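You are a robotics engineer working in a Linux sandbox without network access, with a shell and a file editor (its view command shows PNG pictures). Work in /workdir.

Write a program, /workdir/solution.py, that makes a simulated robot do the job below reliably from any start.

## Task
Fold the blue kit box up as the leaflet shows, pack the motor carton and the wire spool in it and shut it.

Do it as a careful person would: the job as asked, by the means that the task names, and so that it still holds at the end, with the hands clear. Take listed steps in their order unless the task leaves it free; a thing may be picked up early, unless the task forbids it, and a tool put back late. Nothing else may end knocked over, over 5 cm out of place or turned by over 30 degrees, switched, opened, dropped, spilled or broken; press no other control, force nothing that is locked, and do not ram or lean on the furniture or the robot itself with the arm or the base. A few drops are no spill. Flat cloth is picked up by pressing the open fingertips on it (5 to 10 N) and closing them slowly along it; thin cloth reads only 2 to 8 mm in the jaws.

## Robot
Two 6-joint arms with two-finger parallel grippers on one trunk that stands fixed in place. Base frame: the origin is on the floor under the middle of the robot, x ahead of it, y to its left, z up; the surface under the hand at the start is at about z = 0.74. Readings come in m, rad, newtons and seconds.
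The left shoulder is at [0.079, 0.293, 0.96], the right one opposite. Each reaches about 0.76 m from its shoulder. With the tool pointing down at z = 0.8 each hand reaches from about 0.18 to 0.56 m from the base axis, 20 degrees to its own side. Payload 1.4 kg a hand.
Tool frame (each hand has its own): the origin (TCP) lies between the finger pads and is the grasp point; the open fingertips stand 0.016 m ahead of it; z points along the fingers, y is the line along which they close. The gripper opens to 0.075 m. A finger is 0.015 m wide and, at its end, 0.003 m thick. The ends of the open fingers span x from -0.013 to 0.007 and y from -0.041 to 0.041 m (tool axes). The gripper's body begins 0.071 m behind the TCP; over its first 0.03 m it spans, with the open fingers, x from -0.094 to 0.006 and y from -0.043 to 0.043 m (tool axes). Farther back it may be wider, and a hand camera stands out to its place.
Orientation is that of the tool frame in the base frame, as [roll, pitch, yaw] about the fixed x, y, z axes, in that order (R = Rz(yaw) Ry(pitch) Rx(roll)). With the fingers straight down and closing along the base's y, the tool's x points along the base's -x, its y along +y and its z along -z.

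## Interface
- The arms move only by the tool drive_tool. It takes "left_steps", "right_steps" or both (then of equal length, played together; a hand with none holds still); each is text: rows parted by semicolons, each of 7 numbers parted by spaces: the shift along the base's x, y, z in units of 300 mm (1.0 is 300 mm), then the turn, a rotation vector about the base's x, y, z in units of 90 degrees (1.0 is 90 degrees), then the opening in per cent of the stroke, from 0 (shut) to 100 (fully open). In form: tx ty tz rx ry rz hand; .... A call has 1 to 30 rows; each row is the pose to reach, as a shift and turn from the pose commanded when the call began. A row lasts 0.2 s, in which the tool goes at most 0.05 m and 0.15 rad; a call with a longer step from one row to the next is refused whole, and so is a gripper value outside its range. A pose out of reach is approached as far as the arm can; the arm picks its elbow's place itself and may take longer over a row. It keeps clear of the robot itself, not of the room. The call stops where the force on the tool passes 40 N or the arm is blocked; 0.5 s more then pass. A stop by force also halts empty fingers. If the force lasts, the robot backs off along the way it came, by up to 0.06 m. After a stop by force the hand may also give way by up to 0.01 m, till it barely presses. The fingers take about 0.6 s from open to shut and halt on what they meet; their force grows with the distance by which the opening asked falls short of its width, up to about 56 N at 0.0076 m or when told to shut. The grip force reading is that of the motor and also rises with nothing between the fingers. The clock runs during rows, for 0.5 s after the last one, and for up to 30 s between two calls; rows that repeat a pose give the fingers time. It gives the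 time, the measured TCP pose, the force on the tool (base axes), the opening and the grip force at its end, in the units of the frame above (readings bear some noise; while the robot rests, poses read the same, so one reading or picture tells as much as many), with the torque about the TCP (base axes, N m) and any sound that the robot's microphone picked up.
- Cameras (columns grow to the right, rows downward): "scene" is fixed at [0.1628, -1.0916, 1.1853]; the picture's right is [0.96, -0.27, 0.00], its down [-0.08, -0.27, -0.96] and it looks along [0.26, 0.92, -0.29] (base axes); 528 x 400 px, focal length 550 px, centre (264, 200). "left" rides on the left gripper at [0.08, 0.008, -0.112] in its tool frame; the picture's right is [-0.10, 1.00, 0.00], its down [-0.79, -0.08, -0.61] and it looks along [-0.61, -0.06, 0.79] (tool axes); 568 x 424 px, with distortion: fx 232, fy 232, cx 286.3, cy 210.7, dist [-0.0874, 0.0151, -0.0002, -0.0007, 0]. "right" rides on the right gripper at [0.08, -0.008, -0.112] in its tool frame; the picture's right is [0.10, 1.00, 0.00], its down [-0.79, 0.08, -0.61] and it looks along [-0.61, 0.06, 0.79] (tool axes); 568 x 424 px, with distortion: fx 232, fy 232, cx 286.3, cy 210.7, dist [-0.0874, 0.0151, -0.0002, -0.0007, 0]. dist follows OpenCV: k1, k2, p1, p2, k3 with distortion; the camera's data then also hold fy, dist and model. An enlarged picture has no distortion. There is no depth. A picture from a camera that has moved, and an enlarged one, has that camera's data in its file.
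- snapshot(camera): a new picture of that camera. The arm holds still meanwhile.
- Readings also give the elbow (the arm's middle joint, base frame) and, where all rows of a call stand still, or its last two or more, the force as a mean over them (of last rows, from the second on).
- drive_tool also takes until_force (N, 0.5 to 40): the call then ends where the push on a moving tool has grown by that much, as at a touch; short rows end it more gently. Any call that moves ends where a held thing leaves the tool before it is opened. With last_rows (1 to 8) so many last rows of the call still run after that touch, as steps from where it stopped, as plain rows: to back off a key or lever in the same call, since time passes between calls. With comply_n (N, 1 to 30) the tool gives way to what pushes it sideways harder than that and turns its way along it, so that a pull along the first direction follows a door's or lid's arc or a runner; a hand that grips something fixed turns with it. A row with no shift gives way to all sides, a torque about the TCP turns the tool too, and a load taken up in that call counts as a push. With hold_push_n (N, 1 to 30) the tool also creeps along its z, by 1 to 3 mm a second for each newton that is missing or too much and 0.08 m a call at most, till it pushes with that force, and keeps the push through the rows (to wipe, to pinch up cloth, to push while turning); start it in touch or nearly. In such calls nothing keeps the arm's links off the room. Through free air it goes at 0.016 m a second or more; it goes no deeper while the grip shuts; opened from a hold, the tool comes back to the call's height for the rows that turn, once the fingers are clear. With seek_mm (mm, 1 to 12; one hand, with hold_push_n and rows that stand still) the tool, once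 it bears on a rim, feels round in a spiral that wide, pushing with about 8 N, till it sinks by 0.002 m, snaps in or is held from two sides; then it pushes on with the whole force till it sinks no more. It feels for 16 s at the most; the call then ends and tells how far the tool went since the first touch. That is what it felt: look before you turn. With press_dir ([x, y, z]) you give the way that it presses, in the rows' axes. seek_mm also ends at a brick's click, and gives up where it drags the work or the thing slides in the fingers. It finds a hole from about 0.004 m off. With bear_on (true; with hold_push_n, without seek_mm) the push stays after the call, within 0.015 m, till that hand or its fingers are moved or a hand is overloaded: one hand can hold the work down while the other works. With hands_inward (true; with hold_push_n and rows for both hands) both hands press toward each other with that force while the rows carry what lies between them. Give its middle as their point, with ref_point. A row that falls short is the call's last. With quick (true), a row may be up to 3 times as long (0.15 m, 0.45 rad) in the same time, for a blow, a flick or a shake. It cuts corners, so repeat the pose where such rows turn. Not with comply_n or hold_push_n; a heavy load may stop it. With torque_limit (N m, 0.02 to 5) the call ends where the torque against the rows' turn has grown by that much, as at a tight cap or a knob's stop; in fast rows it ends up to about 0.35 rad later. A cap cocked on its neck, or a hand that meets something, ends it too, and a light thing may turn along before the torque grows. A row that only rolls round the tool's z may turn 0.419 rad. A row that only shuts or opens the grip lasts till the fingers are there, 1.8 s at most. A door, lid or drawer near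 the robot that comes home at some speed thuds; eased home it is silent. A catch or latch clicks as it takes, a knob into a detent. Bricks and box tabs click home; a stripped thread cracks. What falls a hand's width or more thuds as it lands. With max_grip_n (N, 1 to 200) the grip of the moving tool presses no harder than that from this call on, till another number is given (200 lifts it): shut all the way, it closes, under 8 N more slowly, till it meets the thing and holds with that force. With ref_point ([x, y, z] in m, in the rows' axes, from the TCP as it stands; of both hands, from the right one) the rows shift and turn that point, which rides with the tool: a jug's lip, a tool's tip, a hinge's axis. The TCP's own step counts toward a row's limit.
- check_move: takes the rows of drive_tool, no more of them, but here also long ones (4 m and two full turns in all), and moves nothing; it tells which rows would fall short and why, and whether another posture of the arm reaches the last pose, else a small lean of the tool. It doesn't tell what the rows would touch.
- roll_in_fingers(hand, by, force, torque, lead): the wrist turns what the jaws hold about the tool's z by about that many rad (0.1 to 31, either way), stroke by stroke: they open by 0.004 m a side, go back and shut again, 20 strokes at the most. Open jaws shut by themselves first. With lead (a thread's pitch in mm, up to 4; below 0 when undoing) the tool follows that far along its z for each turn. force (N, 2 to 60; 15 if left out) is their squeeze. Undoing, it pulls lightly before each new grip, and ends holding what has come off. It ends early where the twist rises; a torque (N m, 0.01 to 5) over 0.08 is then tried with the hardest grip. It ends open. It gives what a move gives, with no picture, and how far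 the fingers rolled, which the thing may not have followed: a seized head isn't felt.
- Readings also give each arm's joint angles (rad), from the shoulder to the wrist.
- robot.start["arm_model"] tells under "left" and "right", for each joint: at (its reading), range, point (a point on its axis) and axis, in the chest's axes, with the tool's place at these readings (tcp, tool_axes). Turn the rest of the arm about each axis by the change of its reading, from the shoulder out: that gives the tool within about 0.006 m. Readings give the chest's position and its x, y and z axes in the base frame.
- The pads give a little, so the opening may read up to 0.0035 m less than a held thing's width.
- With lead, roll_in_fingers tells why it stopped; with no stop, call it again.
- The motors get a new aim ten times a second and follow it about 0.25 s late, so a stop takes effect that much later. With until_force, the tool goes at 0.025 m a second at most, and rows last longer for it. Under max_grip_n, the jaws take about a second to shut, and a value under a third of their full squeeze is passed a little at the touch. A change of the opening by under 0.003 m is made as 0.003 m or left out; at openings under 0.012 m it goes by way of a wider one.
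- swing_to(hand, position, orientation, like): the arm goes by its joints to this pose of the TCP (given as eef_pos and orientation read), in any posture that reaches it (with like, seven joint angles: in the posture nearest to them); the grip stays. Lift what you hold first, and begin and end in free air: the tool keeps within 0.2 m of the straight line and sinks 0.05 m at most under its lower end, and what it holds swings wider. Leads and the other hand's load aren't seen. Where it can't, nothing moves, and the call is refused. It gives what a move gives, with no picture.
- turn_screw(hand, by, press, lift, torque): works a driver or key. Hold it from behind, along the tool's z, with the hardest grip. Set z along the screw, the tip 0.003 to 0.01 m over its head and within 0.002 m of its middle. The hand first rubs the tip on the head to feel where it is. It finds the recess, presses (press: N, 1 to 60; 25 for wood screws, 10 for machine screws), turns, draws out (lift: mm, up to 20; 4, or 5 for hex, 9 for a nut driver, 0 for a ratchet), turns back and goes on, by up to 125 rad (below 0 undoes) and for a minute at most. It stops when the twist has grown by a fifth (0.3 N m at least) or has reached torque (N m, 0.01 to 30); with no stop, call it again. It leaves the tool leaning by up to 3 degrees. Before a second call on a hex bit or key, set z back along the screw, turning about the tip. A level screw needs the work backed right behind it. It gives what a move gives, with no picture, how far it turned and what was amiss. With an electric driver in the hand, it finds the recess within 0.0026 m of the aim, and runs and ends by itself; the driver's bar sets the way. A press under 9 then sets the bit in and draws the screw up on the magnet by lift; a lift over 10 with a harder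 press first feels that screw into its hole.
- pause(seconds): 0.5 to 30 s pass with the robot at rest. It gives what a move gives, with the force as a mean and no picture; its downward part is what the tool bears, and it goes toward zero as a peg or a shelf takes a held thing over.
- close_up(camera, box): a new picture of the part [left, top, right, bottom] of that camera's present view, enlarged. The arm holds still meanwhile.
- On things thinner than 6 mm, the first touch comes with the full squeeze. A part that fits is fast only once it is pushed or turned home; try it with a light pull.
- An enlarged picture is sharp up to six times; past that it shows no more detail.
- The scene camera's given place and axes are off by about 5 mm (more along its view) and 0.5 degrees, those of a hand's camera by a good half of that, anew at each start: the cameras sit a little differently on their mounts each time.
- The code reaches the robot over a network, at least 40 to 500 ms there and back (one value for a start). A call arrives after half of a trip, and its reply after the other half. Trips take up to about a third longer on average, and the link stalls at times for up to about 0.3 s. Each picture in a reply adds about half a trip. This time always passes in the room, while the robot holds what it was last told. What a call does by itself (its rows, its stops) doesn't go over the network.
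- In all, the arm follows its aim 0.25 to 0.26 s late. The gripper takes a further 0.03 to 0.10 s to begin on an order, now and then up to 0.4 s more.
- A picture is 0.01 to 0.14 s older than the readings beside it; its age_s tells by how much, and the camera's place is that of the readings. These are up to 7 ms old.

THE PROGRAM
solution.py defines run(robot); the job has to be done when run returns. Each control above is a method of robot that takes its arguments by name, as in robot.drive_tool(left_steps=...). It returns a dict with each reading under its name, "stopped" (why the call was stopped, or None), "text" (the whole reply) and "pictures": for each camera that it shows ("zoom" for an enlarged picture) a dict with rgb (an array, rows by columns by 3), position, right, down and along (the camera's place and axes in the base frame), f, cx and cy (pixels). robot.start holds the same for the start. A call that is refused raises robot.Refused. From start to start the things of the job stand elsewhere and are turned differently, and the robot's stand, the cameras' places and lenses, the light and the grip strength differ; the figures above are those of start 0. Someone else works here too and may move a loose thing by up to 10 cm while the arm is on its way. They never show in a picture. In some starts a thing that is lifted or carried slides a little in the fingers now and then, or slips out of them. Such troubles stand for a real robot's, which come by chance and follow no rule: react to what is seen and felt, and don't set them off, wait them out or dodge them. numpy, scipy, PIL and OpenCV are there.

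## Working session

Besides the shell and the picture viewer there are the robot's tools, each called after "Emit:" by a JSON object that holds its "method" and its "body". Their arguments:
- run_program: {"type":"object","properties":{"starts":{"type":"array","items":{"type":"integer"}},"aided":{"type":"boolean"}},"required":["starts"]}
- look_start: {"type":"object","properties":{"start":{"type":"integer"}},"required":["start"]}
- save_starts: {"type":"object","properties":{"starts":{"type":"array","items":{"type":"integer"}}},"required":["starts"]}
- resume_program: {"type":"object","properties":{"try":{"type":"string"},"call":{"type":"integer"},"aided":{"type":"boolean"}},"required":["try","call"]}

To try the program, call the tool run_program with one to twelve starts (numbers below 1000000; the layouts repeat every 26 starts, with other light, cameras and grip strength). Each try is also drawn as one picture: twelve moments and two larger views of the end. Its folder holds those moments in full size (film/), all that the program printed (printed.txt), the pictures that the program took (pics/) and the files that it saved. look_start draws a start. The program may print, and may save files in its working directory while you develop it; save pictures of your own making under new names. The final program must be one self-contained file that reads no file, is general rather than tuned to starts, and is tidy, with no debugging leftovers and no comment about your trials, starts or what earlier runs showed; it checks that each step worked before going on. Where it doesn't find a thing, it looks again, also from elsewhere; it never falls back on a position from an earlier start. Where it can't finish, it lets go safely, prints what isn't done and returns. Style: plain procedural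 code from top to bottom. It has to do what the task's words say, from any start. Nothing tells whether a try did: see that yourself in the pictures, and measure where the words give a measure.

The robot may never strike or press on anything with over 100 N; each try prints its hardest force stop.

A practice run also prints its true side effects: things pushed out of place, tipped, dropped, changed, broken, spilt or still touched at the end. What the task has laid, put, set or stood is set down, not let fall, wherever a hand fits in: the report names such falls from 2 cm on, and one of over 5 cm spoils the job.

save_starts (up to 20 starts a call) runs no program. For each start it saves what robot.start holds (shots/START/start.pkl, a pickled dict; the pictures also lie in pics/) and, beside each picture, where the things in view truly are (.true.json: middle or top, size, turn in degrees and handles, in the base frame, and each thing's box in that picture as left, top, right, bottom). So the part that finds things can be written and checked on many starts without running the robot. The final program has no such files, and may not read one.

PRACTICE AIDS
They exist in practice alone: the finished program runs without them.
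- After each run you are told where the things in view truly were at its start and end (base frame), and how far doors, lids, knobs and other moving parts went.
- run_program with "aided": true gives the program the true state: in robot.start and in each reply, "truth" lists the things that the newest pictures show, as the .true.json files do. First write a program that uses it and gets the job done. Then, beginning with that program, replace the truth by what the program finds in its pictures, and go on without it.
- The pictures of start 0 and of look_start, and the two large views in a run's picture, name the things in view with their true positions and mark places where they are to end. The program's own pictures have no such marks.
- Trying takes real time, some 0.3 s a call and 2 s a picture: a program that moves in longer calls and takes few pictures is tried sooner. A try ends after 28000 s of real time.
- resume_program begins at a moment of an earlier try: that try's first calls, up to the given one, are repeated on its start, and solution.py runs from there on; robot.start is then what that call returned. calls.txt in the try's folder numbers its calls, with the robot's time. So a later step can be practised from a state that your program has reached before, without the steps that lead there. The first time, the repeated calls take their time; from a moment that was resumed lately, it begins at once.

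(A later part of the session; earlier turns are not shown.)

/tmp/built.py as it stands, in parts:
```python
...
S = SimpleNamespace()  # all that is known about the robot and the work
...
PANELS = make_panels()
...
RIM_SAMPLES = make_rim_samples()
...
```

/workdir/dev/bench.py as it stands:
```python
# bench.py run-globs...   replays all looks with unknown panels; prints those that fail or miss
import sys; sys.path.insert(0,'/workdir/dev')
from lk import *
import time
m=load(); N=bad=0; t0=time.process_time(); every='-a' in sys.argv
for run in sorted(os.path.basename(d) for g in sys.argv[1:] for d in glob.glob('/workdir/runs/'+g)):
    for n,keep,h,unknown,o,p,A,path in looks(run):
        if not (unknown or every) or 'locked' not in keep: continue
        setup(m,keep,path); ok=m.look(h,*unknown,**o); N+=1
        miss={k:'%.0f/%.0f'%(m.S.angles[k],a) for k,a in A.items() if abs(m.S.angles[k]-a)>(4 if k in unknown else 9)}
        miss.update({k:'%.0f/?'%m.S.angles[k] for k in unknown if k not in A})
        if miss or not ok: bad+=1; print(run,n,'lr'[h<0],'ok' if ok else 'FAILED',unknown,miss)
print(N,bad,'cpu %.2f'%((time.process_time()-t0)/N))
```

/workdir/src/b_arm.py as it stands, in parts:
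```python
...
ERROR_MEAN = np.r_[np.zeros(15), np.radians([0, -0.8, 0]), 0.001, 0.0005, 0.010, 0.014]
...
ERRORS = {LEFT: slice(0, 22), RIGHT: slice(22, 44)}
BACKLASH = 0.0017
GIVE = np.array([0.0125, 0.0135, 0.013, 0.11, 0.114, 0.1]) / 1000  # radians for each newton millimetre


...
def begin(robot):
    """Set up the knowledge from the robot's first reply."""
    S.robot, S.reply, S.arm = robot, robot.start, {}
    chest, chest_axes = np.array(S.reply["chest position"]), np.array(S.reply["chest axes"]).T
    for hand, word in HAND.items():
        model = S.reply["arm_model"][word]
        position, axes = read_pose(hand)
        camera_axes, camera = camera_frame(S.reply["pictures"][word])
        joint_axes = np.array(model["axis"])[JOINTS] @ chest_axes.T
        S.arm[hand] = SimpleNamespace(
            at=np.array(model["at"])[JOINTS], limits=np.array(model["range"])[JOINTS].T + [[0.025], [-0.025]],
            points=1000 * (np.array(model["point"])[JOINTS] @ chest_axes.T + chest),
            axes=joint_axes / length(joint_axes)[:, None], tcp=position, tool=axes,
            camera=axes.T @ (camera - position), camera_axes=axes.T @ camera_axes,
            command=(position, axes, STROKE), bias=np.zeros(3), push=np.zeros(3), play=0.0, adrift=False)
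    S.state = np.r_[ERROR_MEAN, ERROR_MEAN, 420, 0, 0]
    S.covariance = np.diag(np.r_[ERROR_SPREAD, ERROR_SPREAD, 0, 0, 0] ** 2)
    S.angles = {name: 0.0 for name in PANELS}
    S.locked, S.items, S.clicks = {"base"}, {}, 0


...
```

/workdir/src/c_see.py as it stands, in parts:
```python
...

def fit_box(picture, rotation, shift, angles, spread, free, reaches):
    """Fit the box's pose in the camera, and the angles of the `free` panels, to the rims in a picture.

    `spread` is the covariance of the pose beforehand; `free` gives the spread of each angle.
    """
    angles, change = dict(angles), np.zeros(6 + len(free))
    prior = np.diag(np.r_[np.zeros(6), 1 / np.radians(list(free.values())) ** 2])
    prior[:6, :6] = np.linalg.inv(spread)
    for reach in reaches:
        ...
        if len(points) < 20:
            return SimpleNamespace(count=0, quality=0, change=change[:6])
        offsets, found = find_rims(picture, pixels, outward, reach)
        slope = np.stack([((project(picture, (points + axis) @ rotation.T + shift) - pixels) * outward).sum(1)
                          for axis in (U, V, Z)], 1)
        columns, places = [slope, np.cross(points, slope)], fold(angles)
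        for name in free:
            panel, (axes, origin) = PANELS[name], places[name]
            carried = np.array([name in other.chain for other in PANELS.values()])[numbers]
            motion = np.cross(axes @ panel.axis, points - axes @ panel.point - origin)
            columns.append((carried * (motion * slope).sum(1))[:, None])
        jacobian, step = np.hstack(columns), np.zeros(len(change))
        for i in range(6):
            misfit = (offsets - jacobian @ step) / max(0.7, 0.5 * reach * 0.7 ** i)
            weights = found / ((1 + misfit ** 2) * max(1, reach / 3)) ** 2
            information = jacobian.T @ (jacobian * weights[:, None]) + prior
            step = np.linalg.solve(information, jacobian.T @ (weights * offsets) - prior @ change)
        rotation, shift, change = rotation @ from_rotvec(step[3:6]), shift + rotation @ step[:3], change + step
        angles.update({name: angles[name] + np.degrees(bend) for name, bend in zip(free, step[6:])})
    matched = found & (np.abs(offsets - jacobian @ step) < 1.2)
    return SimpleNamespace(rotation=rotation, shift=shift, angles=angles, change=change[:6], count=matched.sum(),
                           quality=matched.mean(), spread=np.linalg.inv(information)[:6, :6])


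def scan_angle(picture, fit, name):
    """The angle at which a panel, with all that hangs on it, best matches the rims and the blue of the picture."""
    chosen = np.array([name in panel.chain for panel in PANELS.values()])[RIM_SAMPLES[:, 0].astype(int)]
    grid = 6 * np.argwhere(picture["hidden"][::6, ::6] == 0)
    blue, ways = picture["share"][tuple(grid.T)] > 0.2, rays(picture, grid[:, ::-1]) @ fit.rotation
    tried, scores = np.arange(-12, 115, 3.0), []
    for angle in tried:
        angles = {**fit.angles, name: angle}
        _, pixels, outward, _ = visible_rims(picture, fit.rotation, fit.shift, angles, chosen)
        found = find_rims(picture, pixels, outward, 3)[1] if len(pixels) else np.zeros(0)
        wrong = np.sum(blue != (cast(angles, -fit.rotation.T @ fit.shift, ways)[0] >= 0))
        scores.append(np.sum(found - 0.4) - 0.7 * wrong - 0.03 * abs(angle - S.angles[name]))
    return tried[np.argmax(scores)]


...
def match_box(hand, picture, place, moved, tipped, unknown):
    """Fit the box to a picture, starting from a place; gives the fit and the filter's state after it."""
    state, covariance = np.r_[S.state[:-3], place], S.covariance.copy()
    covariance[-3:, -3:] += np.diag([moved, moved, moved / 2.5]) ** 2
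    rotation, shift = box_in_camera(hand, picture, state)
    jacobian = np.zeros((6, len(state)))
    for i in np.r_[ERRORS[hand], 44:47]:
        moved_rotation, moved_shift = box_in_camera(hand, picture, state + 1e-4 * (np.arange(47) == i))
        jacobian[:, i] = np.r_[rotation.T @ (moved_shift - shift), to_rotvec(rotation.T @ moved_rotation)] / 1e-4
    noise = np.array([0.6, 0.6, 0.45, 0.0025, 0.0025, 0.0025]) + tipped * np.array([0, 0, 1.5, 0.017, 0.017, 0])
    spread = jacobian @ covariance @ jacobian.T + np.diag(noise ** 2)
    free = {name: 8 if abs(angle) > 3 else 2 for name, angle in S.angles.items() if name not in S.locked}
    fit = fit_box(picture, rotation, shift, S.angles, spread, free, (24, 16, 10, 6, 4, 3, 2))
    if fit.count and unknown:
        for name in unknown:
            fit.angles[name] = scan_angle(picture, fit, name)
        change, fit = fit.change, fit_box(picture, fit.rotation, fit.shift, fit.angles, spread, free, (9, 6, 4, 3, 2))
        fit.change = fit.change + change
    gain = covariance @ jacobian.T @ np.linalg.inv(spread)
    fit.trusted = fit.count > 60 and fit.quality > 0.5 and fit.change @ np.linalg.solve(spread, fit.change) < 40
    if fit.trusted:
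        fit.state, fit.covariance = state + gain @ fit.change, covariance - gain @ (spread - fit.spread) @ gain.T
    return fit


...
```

View /tmp/m.png

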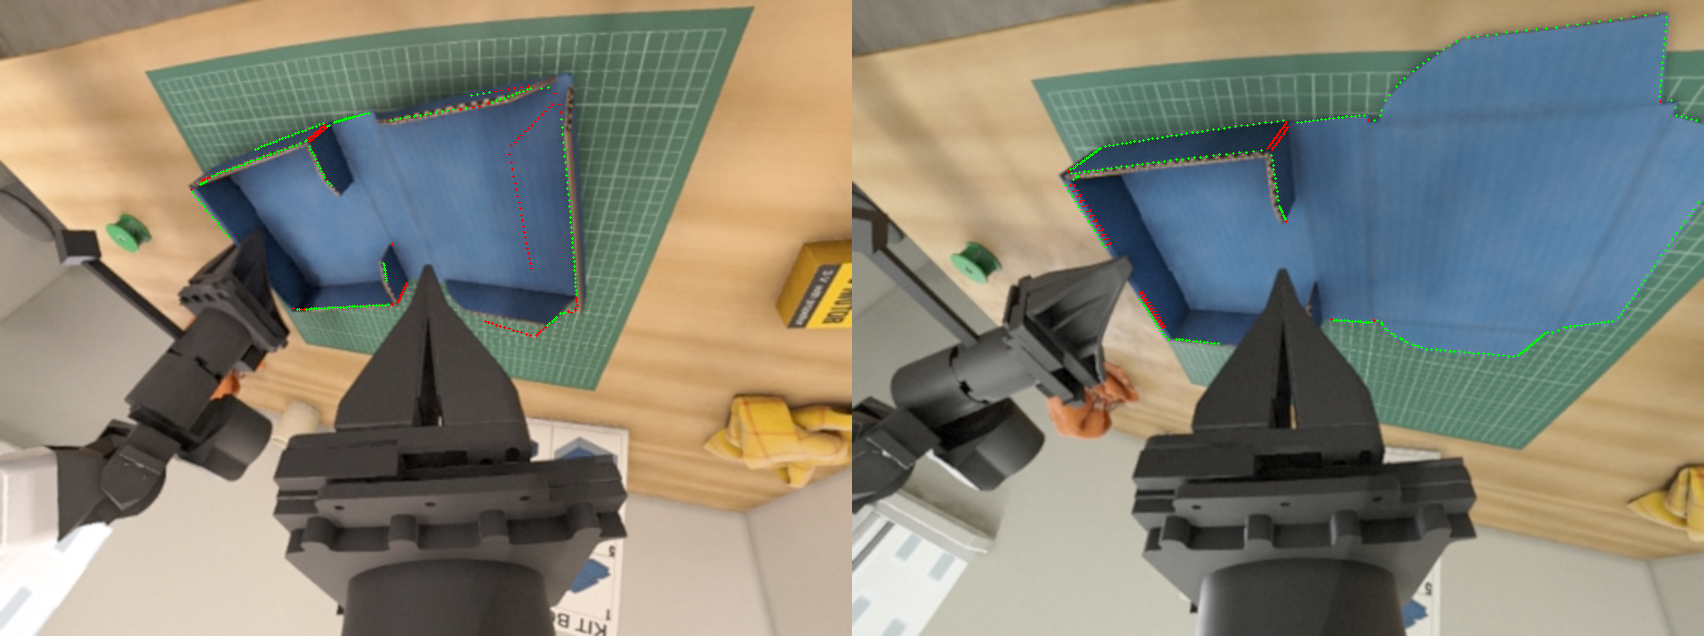

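```bash
cd /workdir && python - <<'E'
def edit(path, pairs):
    s=open(path).read()
    for a,b in pairs:
        if isinstance(a,tuple):
            i=s.index(a[0]); j=s.index(a[1],i); s=s[:i]+b+s[j:]
        else:
            assert s.count(a)==1,(a,s.count(a)); s=s.replace(a,b)
    open(path,'w').write(s)
open('dev/ed.py','w').write('''def edit(path, pairs):
    s=open('/workdir/src/'+path).read()
    for a,b in pairs:
        if isinstance(a,tuple):
            i=s.index(a[0]); j=s.index(a[1],i); s=s[:i]+b+s[j:]
        else:
            assert s.count(a)==1,(a,s.count(a)); s=s.replace(a,b)
    open('/workdir/src/'+path,'w').write(s)
''')
edit('src/c_see.py',[
('''            carried = np.array([name in other.chain for other in PANELS.values()])[numbers]
            motion = np.cross(axes @ panel.axis, points - axes @ panel.point - origin)
            columns.append((carried * (motion * slope).sum(1))[:, None])''',
'''            motion = np.cross(axes @ panel.axis, points - axes @ panel.point - origin)
            columns.append((hangs_on(name)[numbers] * (motion * slope).sum(1))[:, None])'''),
('''def fit_box(''','''def hangs_on(name):
    """Which of the panels move with this one."""
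    return np.array([name in panel.chain for panel in PANELS.values()])


def fit_box('''),
('''                           quality=matched.mean(), spread''','''                           quality=matched.mean(), matched=matched, numbers=numbers,
                           spread'''),
('''    chosen = np.array([name in panel.chain for panel in PANELS.values()])[RIM_SAMPLES[:, 0].astype(int)]
''','''    chosen = hangs_on(name)[RIM_SAMPLES[:, 0].astype(int)]
'''),
(('    if fit.count and unknown:','    gain = covariance'),'''    for name in unknown:
        if fit.count:
            fit.angles.update({other: S.angles[other] for other, panel in PANELS.items() if name in panel.chain})
            fit.angles[name], change = scan_angle(picture, fit, name), fit.change
            fit = fit_box(picture, fit.rotation, fit.shift, fit.angles, spread, free, (9, 6, 4, 3, 2))
            fit.change = fit.change + change
'''),
('''    if fit.trusted:
        fit.state''','''    for name in unknown if fit.trusted else ():
        matched = fit.matched[hangs_on(name)[fit.numbers]]
        fit.trusted &= matched.sum() >= max(7, 0.45 * len(matched))
    if fit.trusted:
        fit.state'''),
])
edit('src/b_arm.py',[
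('''    S.state = np.r_[ERROR_MEAN''','''        S.arm[hand].limits[0, 2] = LEAST_ELBOW
    S.state = np.r_[ERROR_MEAN'''),
('BACKLASH = 0.0017\n','BACKLASH = 0.0017\nLEAST_ELBOW = 0.6  # a straighter arm moves in jerks\n'),
])
E
python dev/bench.py '083*' '08[02]*' '07[89]*'
```

```text
078_start14 411 l FAILED ('right wing',) {'right wing': '87/?'}
078_start14 424 l FAILED ('back', 'flap') {'back': '20/14'}
079_start14 543 r FAILED ('lid',) {'lid': '90/52', 'back': '89/52'}
080_start14 552 r FAILED ('lid',) {'lid': '90/44', 'back': '89/51'}
083_start0 118 l ok ('left side', 'right side') {'left side': '5/-0'}
083_start1 345 r ok ('right back ear',) {'right back ear': '-12/?'}
083_start1 363 l FAILED ('right back ear',) {'right back ear': '94/88'}
083_start1 385 l ok ('back',) {'back': '42/?'}
083_start1 410 l FAILED ('right wing',) {'right wing': '87/?'}
083_start1 423 l ok ('back', 'flap') {'back': '14/?'}
083_start1 544 r FAILED ('lid',) {'back': '90/48', 'left wing': '84/72', 'lid': '92/23'}
083_start1 546 r FAILED ('lid',) {'back': '90/48', 'left wing': '84/72', 'lid': '92/23'}
083_start1 548 r FAILED ('lid',) {'back': '90/48', 'left wing': '84/72', 'lid': '92/23'}
083_start2 140 l ok ('left side', 'right side') {'left side': '5/-0'}
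083_start3 375 r ok ('right back ear',) {'right back ear': '-10/?'}
083_start3 413 l ok ('back',) {'back': '43/?'}
87 16 cpu 1.59
```

```bash
cd /workdir && wc -l src/*.py && cat src/a_head.py src/b_arm.py
```

```text
  202 src/a_head.py
  267 src/b_arm.py
  290 src/c_see.py
  185 src/d_moves.py
  551 src/e_steps.py
 1495 total
"""Fold the blue kit box, pack the motor carton and the wire spool in it, and shut it.

Lengths are in millimetres and angles in degrees; joint angles are in radians.
Box axes: u points from the front wall to the lid, v to the left of that, z up from the table.
A pose is (fingertip position, tool axes, jaw gap), in box axes unless it is said to be in base axes.
Folded card springs back to about six tenths of its fold, so most creases are folded too far first.
"""
from types import SimpleNamespace

import cv2
import numpy as np
from scipy.spatial.transform import Rotation

LEFT, RIGHT = 1, -1
HAND = {LEFT: "left", RIGHT: "right"}
U, V, Z = np.eye(3)
TABLE = 740.0
CARD = 3.0
TIP = 16.0 * Z
STROKE = 75.0
JOINTS = [0, 1, 3, 4, 5, 6]

ITEMS = {
    "carton": SimpleNamespace(hand=LEFT, width=45, seen_at=28, ring=66, contrast=0.04, likeness=0.6, aside=(450, 400)),
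    "spool": SimpleNamespace(hand=RIGHT, width=48, seen_at=13, ring=48, contrast=0.02, likeness=0.7, aside=(450, -370)),
}

S = SimpleNamespace()  # all that is known about the robot and the work


class Unfinished(Exception):
    """The job cannot go on."""


# ---------------------------------------------------------------- geometry

def sin(degrees):
    return np.sin(np.radians(degrees))


def cos(degrees):
    return np.cos(np.radians(degrees))


def length(vector):
    return np.linalg.norm(vector, axis=-1)


def wrap(degrees):
    return (degrees + 180) % 360 - 180


def from_rotvec(vector):
    return cv2.Rodrigues(np.array(vector, float))[0]


def to_rotvec(matrix):
    return Rotation.from_matrix(matrix).as_rotvec()


def turn(axis, degrees):
    return from_rotvec(axis * np.radians(degrees))


def tool_axes(along, wedge):
    """The fingers point along the first vector; their wide side, opposite the camera, faces the second."""
    z = along / length(along)
    x = z * (wedge @ z) - wedge
    x /= length(x)
    return np.column_stack([x, np.cross(z, x), z])


def upright(wedge, lean=0, towards=0):
    """Fingers down, wide side to the heading `wedge`, then tipped by `lean` to point to the heading `towards`."""
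    return turn(turn(Z, towards) @ V, -lean) @ tool_axes(-Z, turn(Z, wedge) @ U)


def shifted(pose, shift=(0, 0, 0), gap=None):
    return np.add(pose[0], shift), pose[1], pose[2] if gap is None else gap


def backed(pose, distance):
    return shifted(pose, -distance * pose[1][:, 2])


def swung(pose, rotation, pivot=(0, 0, 0)):
    return pivot + rotation @ np.subtract(pose[0], pivot), rotation @ pose[1], pose[2]


def box_frame(place=None):
    x, y, heading = S.state[-3:] if place is None else place
    return turn(Z, heading), np.array([x, y, TABLE])


def to_base(pose, place=None):
    rotation, origin = box_frame(place)
    return origin + rotation @ pose[0], rotation @ pose[1], pose[2]


def to_box(pose):
    rotation, origin = box_frame()
    return rotation.T @ (pose[0] - origin), rotation.T @ pose[1], pose[2]


# ---------------------------------------------------------------- the blank

def make_panels():
    """Every panel with its parent, a point on its crease, the direction away from that, and its flat outline."""
    def mirrored(points):
        return [(u, -v) for u, v in points[::-1]]

    middle = {
        "base": (None, 0, 1, [(76.5, 86.5), (-76.5, 86.5)]),
        "front": ("base", -76.5, -1, [(-76.5, 88), (-120, 88)]),
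        "top": ("front", -120, -1, [(-120, 84), (-126.3, 84)]),
        "inner": ("top", -126.3, -1, [(-126.3, 83.7), (-168, 81)]),
        "back": ("base", 76.5, 1, [(120, 86.5), (76.5, 86.5)]),
        "lid": ("back", 120, 1, [(263, 83), (120, 83)]),
        "flap": ("lid", 263, 1, [(297.5, 65.5), (263, 77.2)]),
    }
    outlines = {
        "side": [(73.5, 86.5), (73.5, 129.9), (-73.5, 129.9), (-73.5, 86.5)],
        "front ear": [(-73.5, 90.1), (-73.5, 127.9), (-110, 127.9), (-129.6, 117.8), (-129.6, 90.1)],
        "back ear": [(123.7, 90.1), (123.7, 117.8), (104, 127.9), (73.5, 127.9), (73.5, 90.1)],
        "wing": [(255.5, 83), (242.6, 117), (164.5, 117), (152, 111), (141, 104), (133, 97.5), (128, 90.5), (126, 83)],
    }
    rows = [(name, parent, u * U, way * U, half + mirrored(half)) for name, (parent, u, way, half) in middle.items()]
    for side, word in HAND.items():
        creases = {"side": ("base", 86.5 * side * V, side * V), "front ear": (word + " side", -73.5 * U, -U),
                   "back ear": (word + " side", 73.5 * U, U), "wing": ("lid", 83 * side * V, side * V)}
        for name, points in outlines.items():
            rows.append((f"{word} {name}", *creases[name], points if side == LEFT else mirrored(points)))
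    panels = {}
    for name, parent, point, away, outline in rows:
        outline = np.array(outline, float)
        edges = np.roll(outline, -1, 0) - outline
        normals = np.c_[edges[:, 1], -edges[:, 0]] / length(edges)[:, None]
        panels[name] = SimpleNamespace(
            parent=parent, point=point, away=away, axis=np.cross(away, Z), outline=outline, normals=normals,
            offsets=(normals * outline).sum(1), chain=[name] + panels[parent].chain if parent else [])
    return panels


PANELS = make_panels()
SLOTS = [np.array([(-72.8, b), (-67.8, b), (-67.8, a), (-72.8, a)]) for a, b in ((29.3, 66.2), (-66.2, -29.3))]


def make_rim_samples():
    """Points along the rims of both faces of every panel: panel number, face, u, v and the rim's direction."""
    samples = []
    for number, (name, panel) in enumerate(PANELS.items()):
        for loop in [panel.outline] + (SLOTS if name == "base" else []):
            for a, b in zip(loop, np.roll(loop, -1, 0)):
                span = length(b - a)
                count = max(1, int((span - 2) / (4 if span > 50 else 2.4)))
                for i in range(count):
                    u, v = a + (b - a) / span * (1 + (span - 2) * (i + 0.5) / count)
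                    on_tab = u < -167.5 and 27 < abs(v) < 68
                    samples += [] if on_tab else [[number, face, u, v, *(b - a) / span] for face in (1, -1)]
    return np.array(samples)


def make_face_samples():
    """Points spread over the panels: panel number, u and v."""
    grid = np.mgrid[-165:300:14, -126:127:12].reshape(2, -1).T
    return np.vstack([np.insert(grid[(grid @ panel.normals.T < panel.offsets - 1).all(1)], 0, number, 1)
                      for number, panel in enumerate(PANELS.values())])


RIM_SAMPLES = make_rim_samples()
FACE_SAMPLES = make_face_samples()


def fold(angles):
    """The rotation and shift that take every panel from the flat blank to its place in box axes."""
    places = {"base": (np.eye(3), CARD / 2 * Z)}
    for name, panel in list(PANELS.items())[1:]:
        rotation, shift = places[panel.parent]
        bend = turn(panel.axis, angles[name])
        places[name] = rotation @ bend, shift + rotation @ (panel.point - bend @ panel.point)
    return places


def folded_points(angles, numbers, flat):
    """Flat points of the numbered panels in box axes, with the rotations of their panels."""
    rotations, shifts = (np.array(part)[numbers] for part in zip(*fold(angles).values()))
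    return np.einsum("nij,nj->ni", rotations, flat) + shifts, rotations


def on_panel(name, angle, along, radius, toward, slant, gap=0, flip=False, others=None):
    """The pose that pinches a panel, folded by `angle`, at `radius` from its crease and `along` that crease.

    At slant 0 the fingers come over the free edge; at slant 90 they lie along the crease and point `toward`.
    """
    panel = PANELS[name]
    rotation, shift = fold({**S.angles, **(others or {}), name: angle})[name]
    point = panel.point + radius * panel.away + along * np.abs(toward)
    fingers = toward * sin(slant) - panel.away * cos(slant)
    wedge = toward * cos(slant) + panel.away * sin(slant)
    return rotation @ point + shift, rotation @ tool_axes(fingers, -wedge if flip else wedge), gap


# ---------------------------------------------------------------- the arms

# Errors of one arm: joint zeros (6), camera shift and turn (6), base shift and turn (6), sag of four joints (4).
ERROR_MEAN = np.r_[np.zeros(15), np.radians([0, -0.8, 0]), 0.001, 0.0005, 0.010, 0.014]
ERROR_SPREAD = np.r_[np.radians([0.8, 0.8, 1.0, 1.7, 1.7, 2.6]), 2.3, 2.3, 2.6, np.radians([0.3, 0.25, 0.2]),
                     7, 3, 2, np.radians([0.35, 0.4, 0.2]), 0.0004, 0.002, 0.004, 0.005]
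ERRORS = {LEFT: slice(0, 22), RIGHT: slice(22, 44)}
BACKLASH = 0.0017
LEAST_ELBOW = 0.6  # a straighter arm moves in jerks
GIVE = np.array([0.0125, 0.0135, 0.013, 0.11, 0.114, 0.1]) / 1000  # radians for each newton millimetre


def reading(hand, name):
    return np.array(S.reply[f"{HAND[hand]}_{name}"])


def joints(hand):
    return reading(hand, "joint angles")[JOINTS]


def jaw_gap(hand):
    return 1000 * float(reading(hand, "finger_gap"))


def read_pose(hand):
    return 1000 * reading(hand, "eef_pos"), Rotation.from_euler("xyz", reading(hand, "orientation")).as_matrix()


def camera_frame(picture):
    axes = np.column_stack([picture["right"], picture["down"], picture["along"]])
    return Rotation.from_matrix(axes).as_matrix(), 1000 * np.array(picture["position"])


def begin(robot):
    """Set up the knowledge from the robot's first reply."""
    S.robot, S.reply, S.arm = robot, robot.start, {}
    chest, chest_axes = np.array(S.reply["chest position"]), np.array(S.reply["chest axes"]).T
    for hand, word in HAND.items():
        model = S.reply["arm_model"][word]
        position, axes = read_pose(hand)
        camera_axes, camera = camera_frame(S.reply["pictures"][word])
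        joint_axes = np.array(model["axis"])[JOINTS] @ chest_axes.T
        S.arm[hand] = SimpleNamespace(
            at=np.array(model["at"])[JOINTS], limits=np.array(model["range"])[JOINTS].T + [[0.025], [-0.025]],
            points=1000 * (np.array(model["point"])[JOINTS] @ chest_axes.T + chest),
            axes=joint_axes / length(joint_axes)[:, None], tcp=position, tool=axes,
            camera=axes.T @ (camera - position), camera_axes=axes.T @ camera_axes,
            command=(position, axes, STROKE), bias=np.zeros(3), push=np.zeros(3), play=0.0, adrift=False)
        S.arm[hand].limits[0, 2] = LEAST_ELBOW
    S.state = np.r_[ERROR_MEAN, ERROR_MEAN, 420, 0, 0]
    S.covariance = np.diag(np.r_[ERROR_SPREAD, ERROR_SPREAD, 0, 0, 0] ** 2)
    S.angles = {name: 0.0 for name in PANELS}
    S.locked, S.items, S.clicks = {"base"}, {}, 0


def forward(hand, q):
    """The TCP, the tool axes, and the points and axes of the joints for these joint angles."""
    arm = S.arm[hand]
    rotation, shift, points, axes = np.eye(3), np.zeros(3), [], []
    for point, axis, change in zip(arm.points, arm.axes, q - arm.at):
        points.append(rotation @ point + shift)
        axes.append(rotation @ axis)
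        rotation = rotation @ from_rotvec(axis * change)
        shift = points[-1] - rotation @ point
    return rotation @ arm.tcp + shift, rotation @ arm.tool, np.array(points), np.array(axes)


def inverse(hand, position, axes, q=None):
    """Joint angles for a TCP pose, and how far they stay from their limits; out of reach, the tool's turn gives way."""
    arm = S.arm[hand]
    if q is None:
        out = position - arm.points[0]
        heading = np.arctan2(out[1], out[0])
        roll = np.radians(wrap(np.degrees(np.arctan2(-axes[1, 0], -axes[0, 0]) - heading)))
        q = np.array([-heading * hand, 0.6, 1.5, 0.8, 1.57, np.clip(roll * hand, -1.8, 1.8)])
    for _ in range(40):
        now, now_axes, points, joint_axes = forward(hand, q)
        error = np.r_[position - now, 60 * to_rotvec(axes @ now_axes.T)]
        jacobian = np.vstack([np.cross(joint_axes, now - points).T, 60 * joint_axes.T])
        for _ in range(2):
            change = jacobian.T @ np.linalg.solve(jacobian @ jacobian.T + 10 * np.eye(6), error)
            jacobian[:, ((q <= arm.limits[0]) & (change < 0)) | ((q >= arm.limits[1]) & (change > 0))] = 0
        if np.abs(change).max() < 1e-4:
            break
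        q = np.clip(q + change * min(1, 0.4 / np.abs(change).max()), *arm.limits)
    return q, np.min([q - arm.limits[0], arm.limits[1] - q]) - length(error) / 60


def pose_error(hand, q, errors):
    """The shift and the turn that lead from the tool's read pose to its true one."""
    arm = S.arm[hand]
    position, axes, points, joint_axes = forward(hand, q)
    centres = np.array([points[1:3].mean(0), points[2:4].mean(0), points[4], points[5] + 40 * axes[:, 2]])
    weights = np.outer([0.0118, 0.0098, 0.0059, 0.0069], -Z)
    load = [joint_axes[j] @ np.cross(centres[j - 1:] - points[j], weights[j - 1:]).sum(0) for j in range(1, 5)]
    bent, bent_axes = forward(hand, q + errors[:6] + np.r_[arm.play, errors[18:] * load, 0])[:2]
    tilt = from_rotvec(errors[15:18])
    return tilt @ (bent - arm.points[0]) + arm.points[0] + errors[12:15] - position, tilt @ bent_axes @ axes.T


def fingertip(hand):
    """The true pose of a hand."""
    position, axes = read_pose(hand)
    shift, rotation = pose_error(hand, joints(hand), S.state[ERRORS[hand]])
    return to_box((position + shift + rotation @ axes @ TIP, rotation @ axes, jaw_gap(hand)))


def motor_pose(hand, pose, q=None):
    """The TCP pose to command so that the hand truly takes this pose, and the joint angles there."""
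    tip, axes, gap = to_base(pose)
    shift, rotation = np.zeros(3), np.eye(3)
    for _ in range(2):
        q = inverse(hand, tip - axes @ TIP - shift, rotation.T @ axes, q)[0]
        shift, rotation = pose_error(hand, q, S.state[ERRORS[hand]])
    return (tip - axes @ TIP - shift, rotation.T @ axes, gap), q


def pushing(hand, target, q):
    """The TCP pose to command so that the soft joints give the fingertip its wanted push at the target."""
    if not S.arm[hand].push.any():
        return target
    position, axes, points, joint_axes = forward(hand, q)
    torques = np.cross(joint_axes, position + axes @ TIP - points) @ S.arm[hand].push
    return (*forward(hand, q + GIVE * torques)[:2], target[2])


def make_rows(hand, targets, step):
    """Short steps from the commanded pose through the targets, each of them within the arm's reach."""
    start, q, rows = S.arm[hand].command, joints(hand), []
    for position, axes, gap in targets:
        rotvec = to_rotvec(axes @ start[1].T)
        count = int(max(length(position - start[0]) / step, length(rotvec) / 0.135)) + 1
        for t in np.arange(1, count + 1) / count:
            q = inverse(hand, start[0] + (position - start[0]) * t, from_rotvec(rotvec * t) @ start[1], q)[0]
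            rows.append((*forward(hand, q)[:2], start[2] + (gap - start[2]) * t))
        start = rows[-1]
    return rows


def row_text(start, row):
    numbers = np.r_[(row[0] - start[0]) / 300, to_rotvec(row[1] @ start[1].T) / (np.pi / 2),
                    np.clip(100 * row[2] / STROKE, 0, 100)]
    return " ".join(f"{number:.5f}" for number in numbers)


def drive(targets, step=30, dwell=0, **options):
    """Run hands through TCP poses, given as {hand: [pose, ...]}; False if the motion was cut short."""
    rows = {hand: make_rows(hand, poses, step) for hand, poses in targets.items()}
    count = max(len(part) for part in rows.values()) + round(dwell / 0.2)
    for first in range(0, count, 30):
        before = {hand: (arm.command, joints(hand)[0]) for hand, arm in S.arm.items()}
        steps = {}
        for hand, part in rows.items():
            chunk = [part[min(i, len(part) - 1)] for i in range(first, min(first + 30, count))]
            steps[HAND[hand] + "_steps"] = ";".join(row_text(S.arm[hand].command, row) for row in chunk)
            S.arm[hand].command = chunk[-1]
        S.reply = S.robot.drive_tool(**steps, **options)
        S.clicks += sum(line.count("click") for line in S.reply["text"].splitlines() if line.startswith("heard"))
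        complete = True
        for hand, arm in S.arm.items():
            arm.play = np.clip(arm.play - joints(hand)[0] + before[hand][1], -BACKLASH, BACKLASH)
            short = f"{HAND[hand]} hand out of reach" in S.reply["text"]
            arm.adrift |= bool(S.reply["stopped"]) or short
            if S.reply["stopped"] or short and length(read_pose(hand)[0] - arm.command[0]) > 10:
                arm.command, complete = (*read_pose(hand), arm.command[2]), False
        if not complete:
            # A stop takes the push off both hands, so a hand that holds the work down has to press again.
            idle = {hand: [before[hand][0]] for hand in HAND if hand not in rows}
            if S.reply["stopped"] and idle:
                drive({**idle, **{hand: [S.arm[hand].command] for hand in rows}})
            return False
    return True


def move_together(paths, **options):
    targets = {}
    for hand, poses in paths.items():
        q, targets[hand] = joints(hand), []
        for pose in poses:
            target, q = motor_pose(hand, pose, q)
            targets[hand].append(shifted(pushing(hand, target, q), S.arm[hand].bias))
    return drive(targets, **options)


def move(hand, *poses, **options):
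    return move_together({hand: poses}, **options)


def correct(hand, pose, axes=(1, 1, 1), gain=0.9, limit=20):
    """Lead the hand's commands by what it trails behind this pose; gives the error that was found."""
    arm = S.arm[hand]
    error = (pose[0] - fingertip(hand)[0]) * axes
    arm.bias = arm.bias + gain * box_frame()[0] @ error
    arm.bias *= limit / max(limit, length(arm.bias))
    return length(error)


def relax(hand):
    S.arm[hand].bias, S.arm[hand].push = np.zeros(3), np.zeros(3)


def push(hand, pose, force, **options):
    """Bear with a force, in newtons along the box's axes, on what the fingertips meet at a pose."""
    S.arm[hand].push = box_frame()[0] @ force
    return move(hand, pose, **{"step": 12, **options})


def settle(hand, pose, within=2.0, axes=(1, 1, 1), limit=20, **options):
    """Move to a pose and correct for the soft joints until the hand is there."""
    for _ in range(4):
        move(hand, pose, **options)
        if length((pose[0] - fingertip(hand)[0]) * axes) < within:
            return True
        correct(hand, pose, axes, limit=limit)
    return False


def travel(hand, pose, **options):
    """Go through free air by the joints, so that the wrist turns the way it can."""
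    arm = S.arm[hand]
    relax(hand)
    target, goal = motor_pose(hand, pose)
    start, height = joints(hand), read_pose(hand)[0][2]
    way = []
    for t in np.linspace(0, 1, int(np.abs(goal - start).max() / 0.35) + 2)[1:-1]:
        position, axes = forward(hand, start + (goal - start) * t)[:2]
        way.append((np.r_[position[:2], height + (target[0][2] - height) * t], axes, pose[2]))
    if not drive({hand: way + [target]}, step=40, **options):
        return False
    if arm.adrift:
        # After a stop the commanded pose is known only roughly; this sets it anew.
        position, axes, _ = arm.command
        S.reply = S.robot.swing_to(hand=HAND[hand], position=(position / 1000).tolist(),
                                   orientation=Rotation.from_matrix(axes).as_euler("xyz").tolist(),
                                   like=reading(hand, "joint angles").tolist())
        arm.adrift = False
    return True


def set_jaws(hand, gap, dwell=0.6, **options):
    return drive({hand: [shifted(S.arm[hand].command, gap=gap)]}, dwell=dwell, **options)


def wait(hand, seconds):
    drive({hand: [S.arm[hand].command]}, dwell=seconds)


def park(hand):
    if length(read_pose(hand)[0] - [330, 300 * hand, 905]) > 25:
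        travel(hand, to_box((np.array([330, 300 * hand, 890]), upright(0), 0)))


def press(hand, point, axes, force):
    """Come down on a point with the shut fingertips, and bear on it."""
    pose = (np.array(point, float), axes, 0)
    travel(hand, shifted(pose, 75 * Z))
    settle(hand, shifted(pose, 8 * Z), 3)
    push(hand, pose, -force * Z)


def rise(hand, height=85):
    """Take the load off a hand, then lift it straight up."""
    relax(hand)
    pose = shifted(fingertip(hand), gap=S.arm[hand].command[2])
    move(hand, shifted(pose, 4 * Z), shifted(pose, max(10, height - pose[0][2]) * Z), step=20)
```

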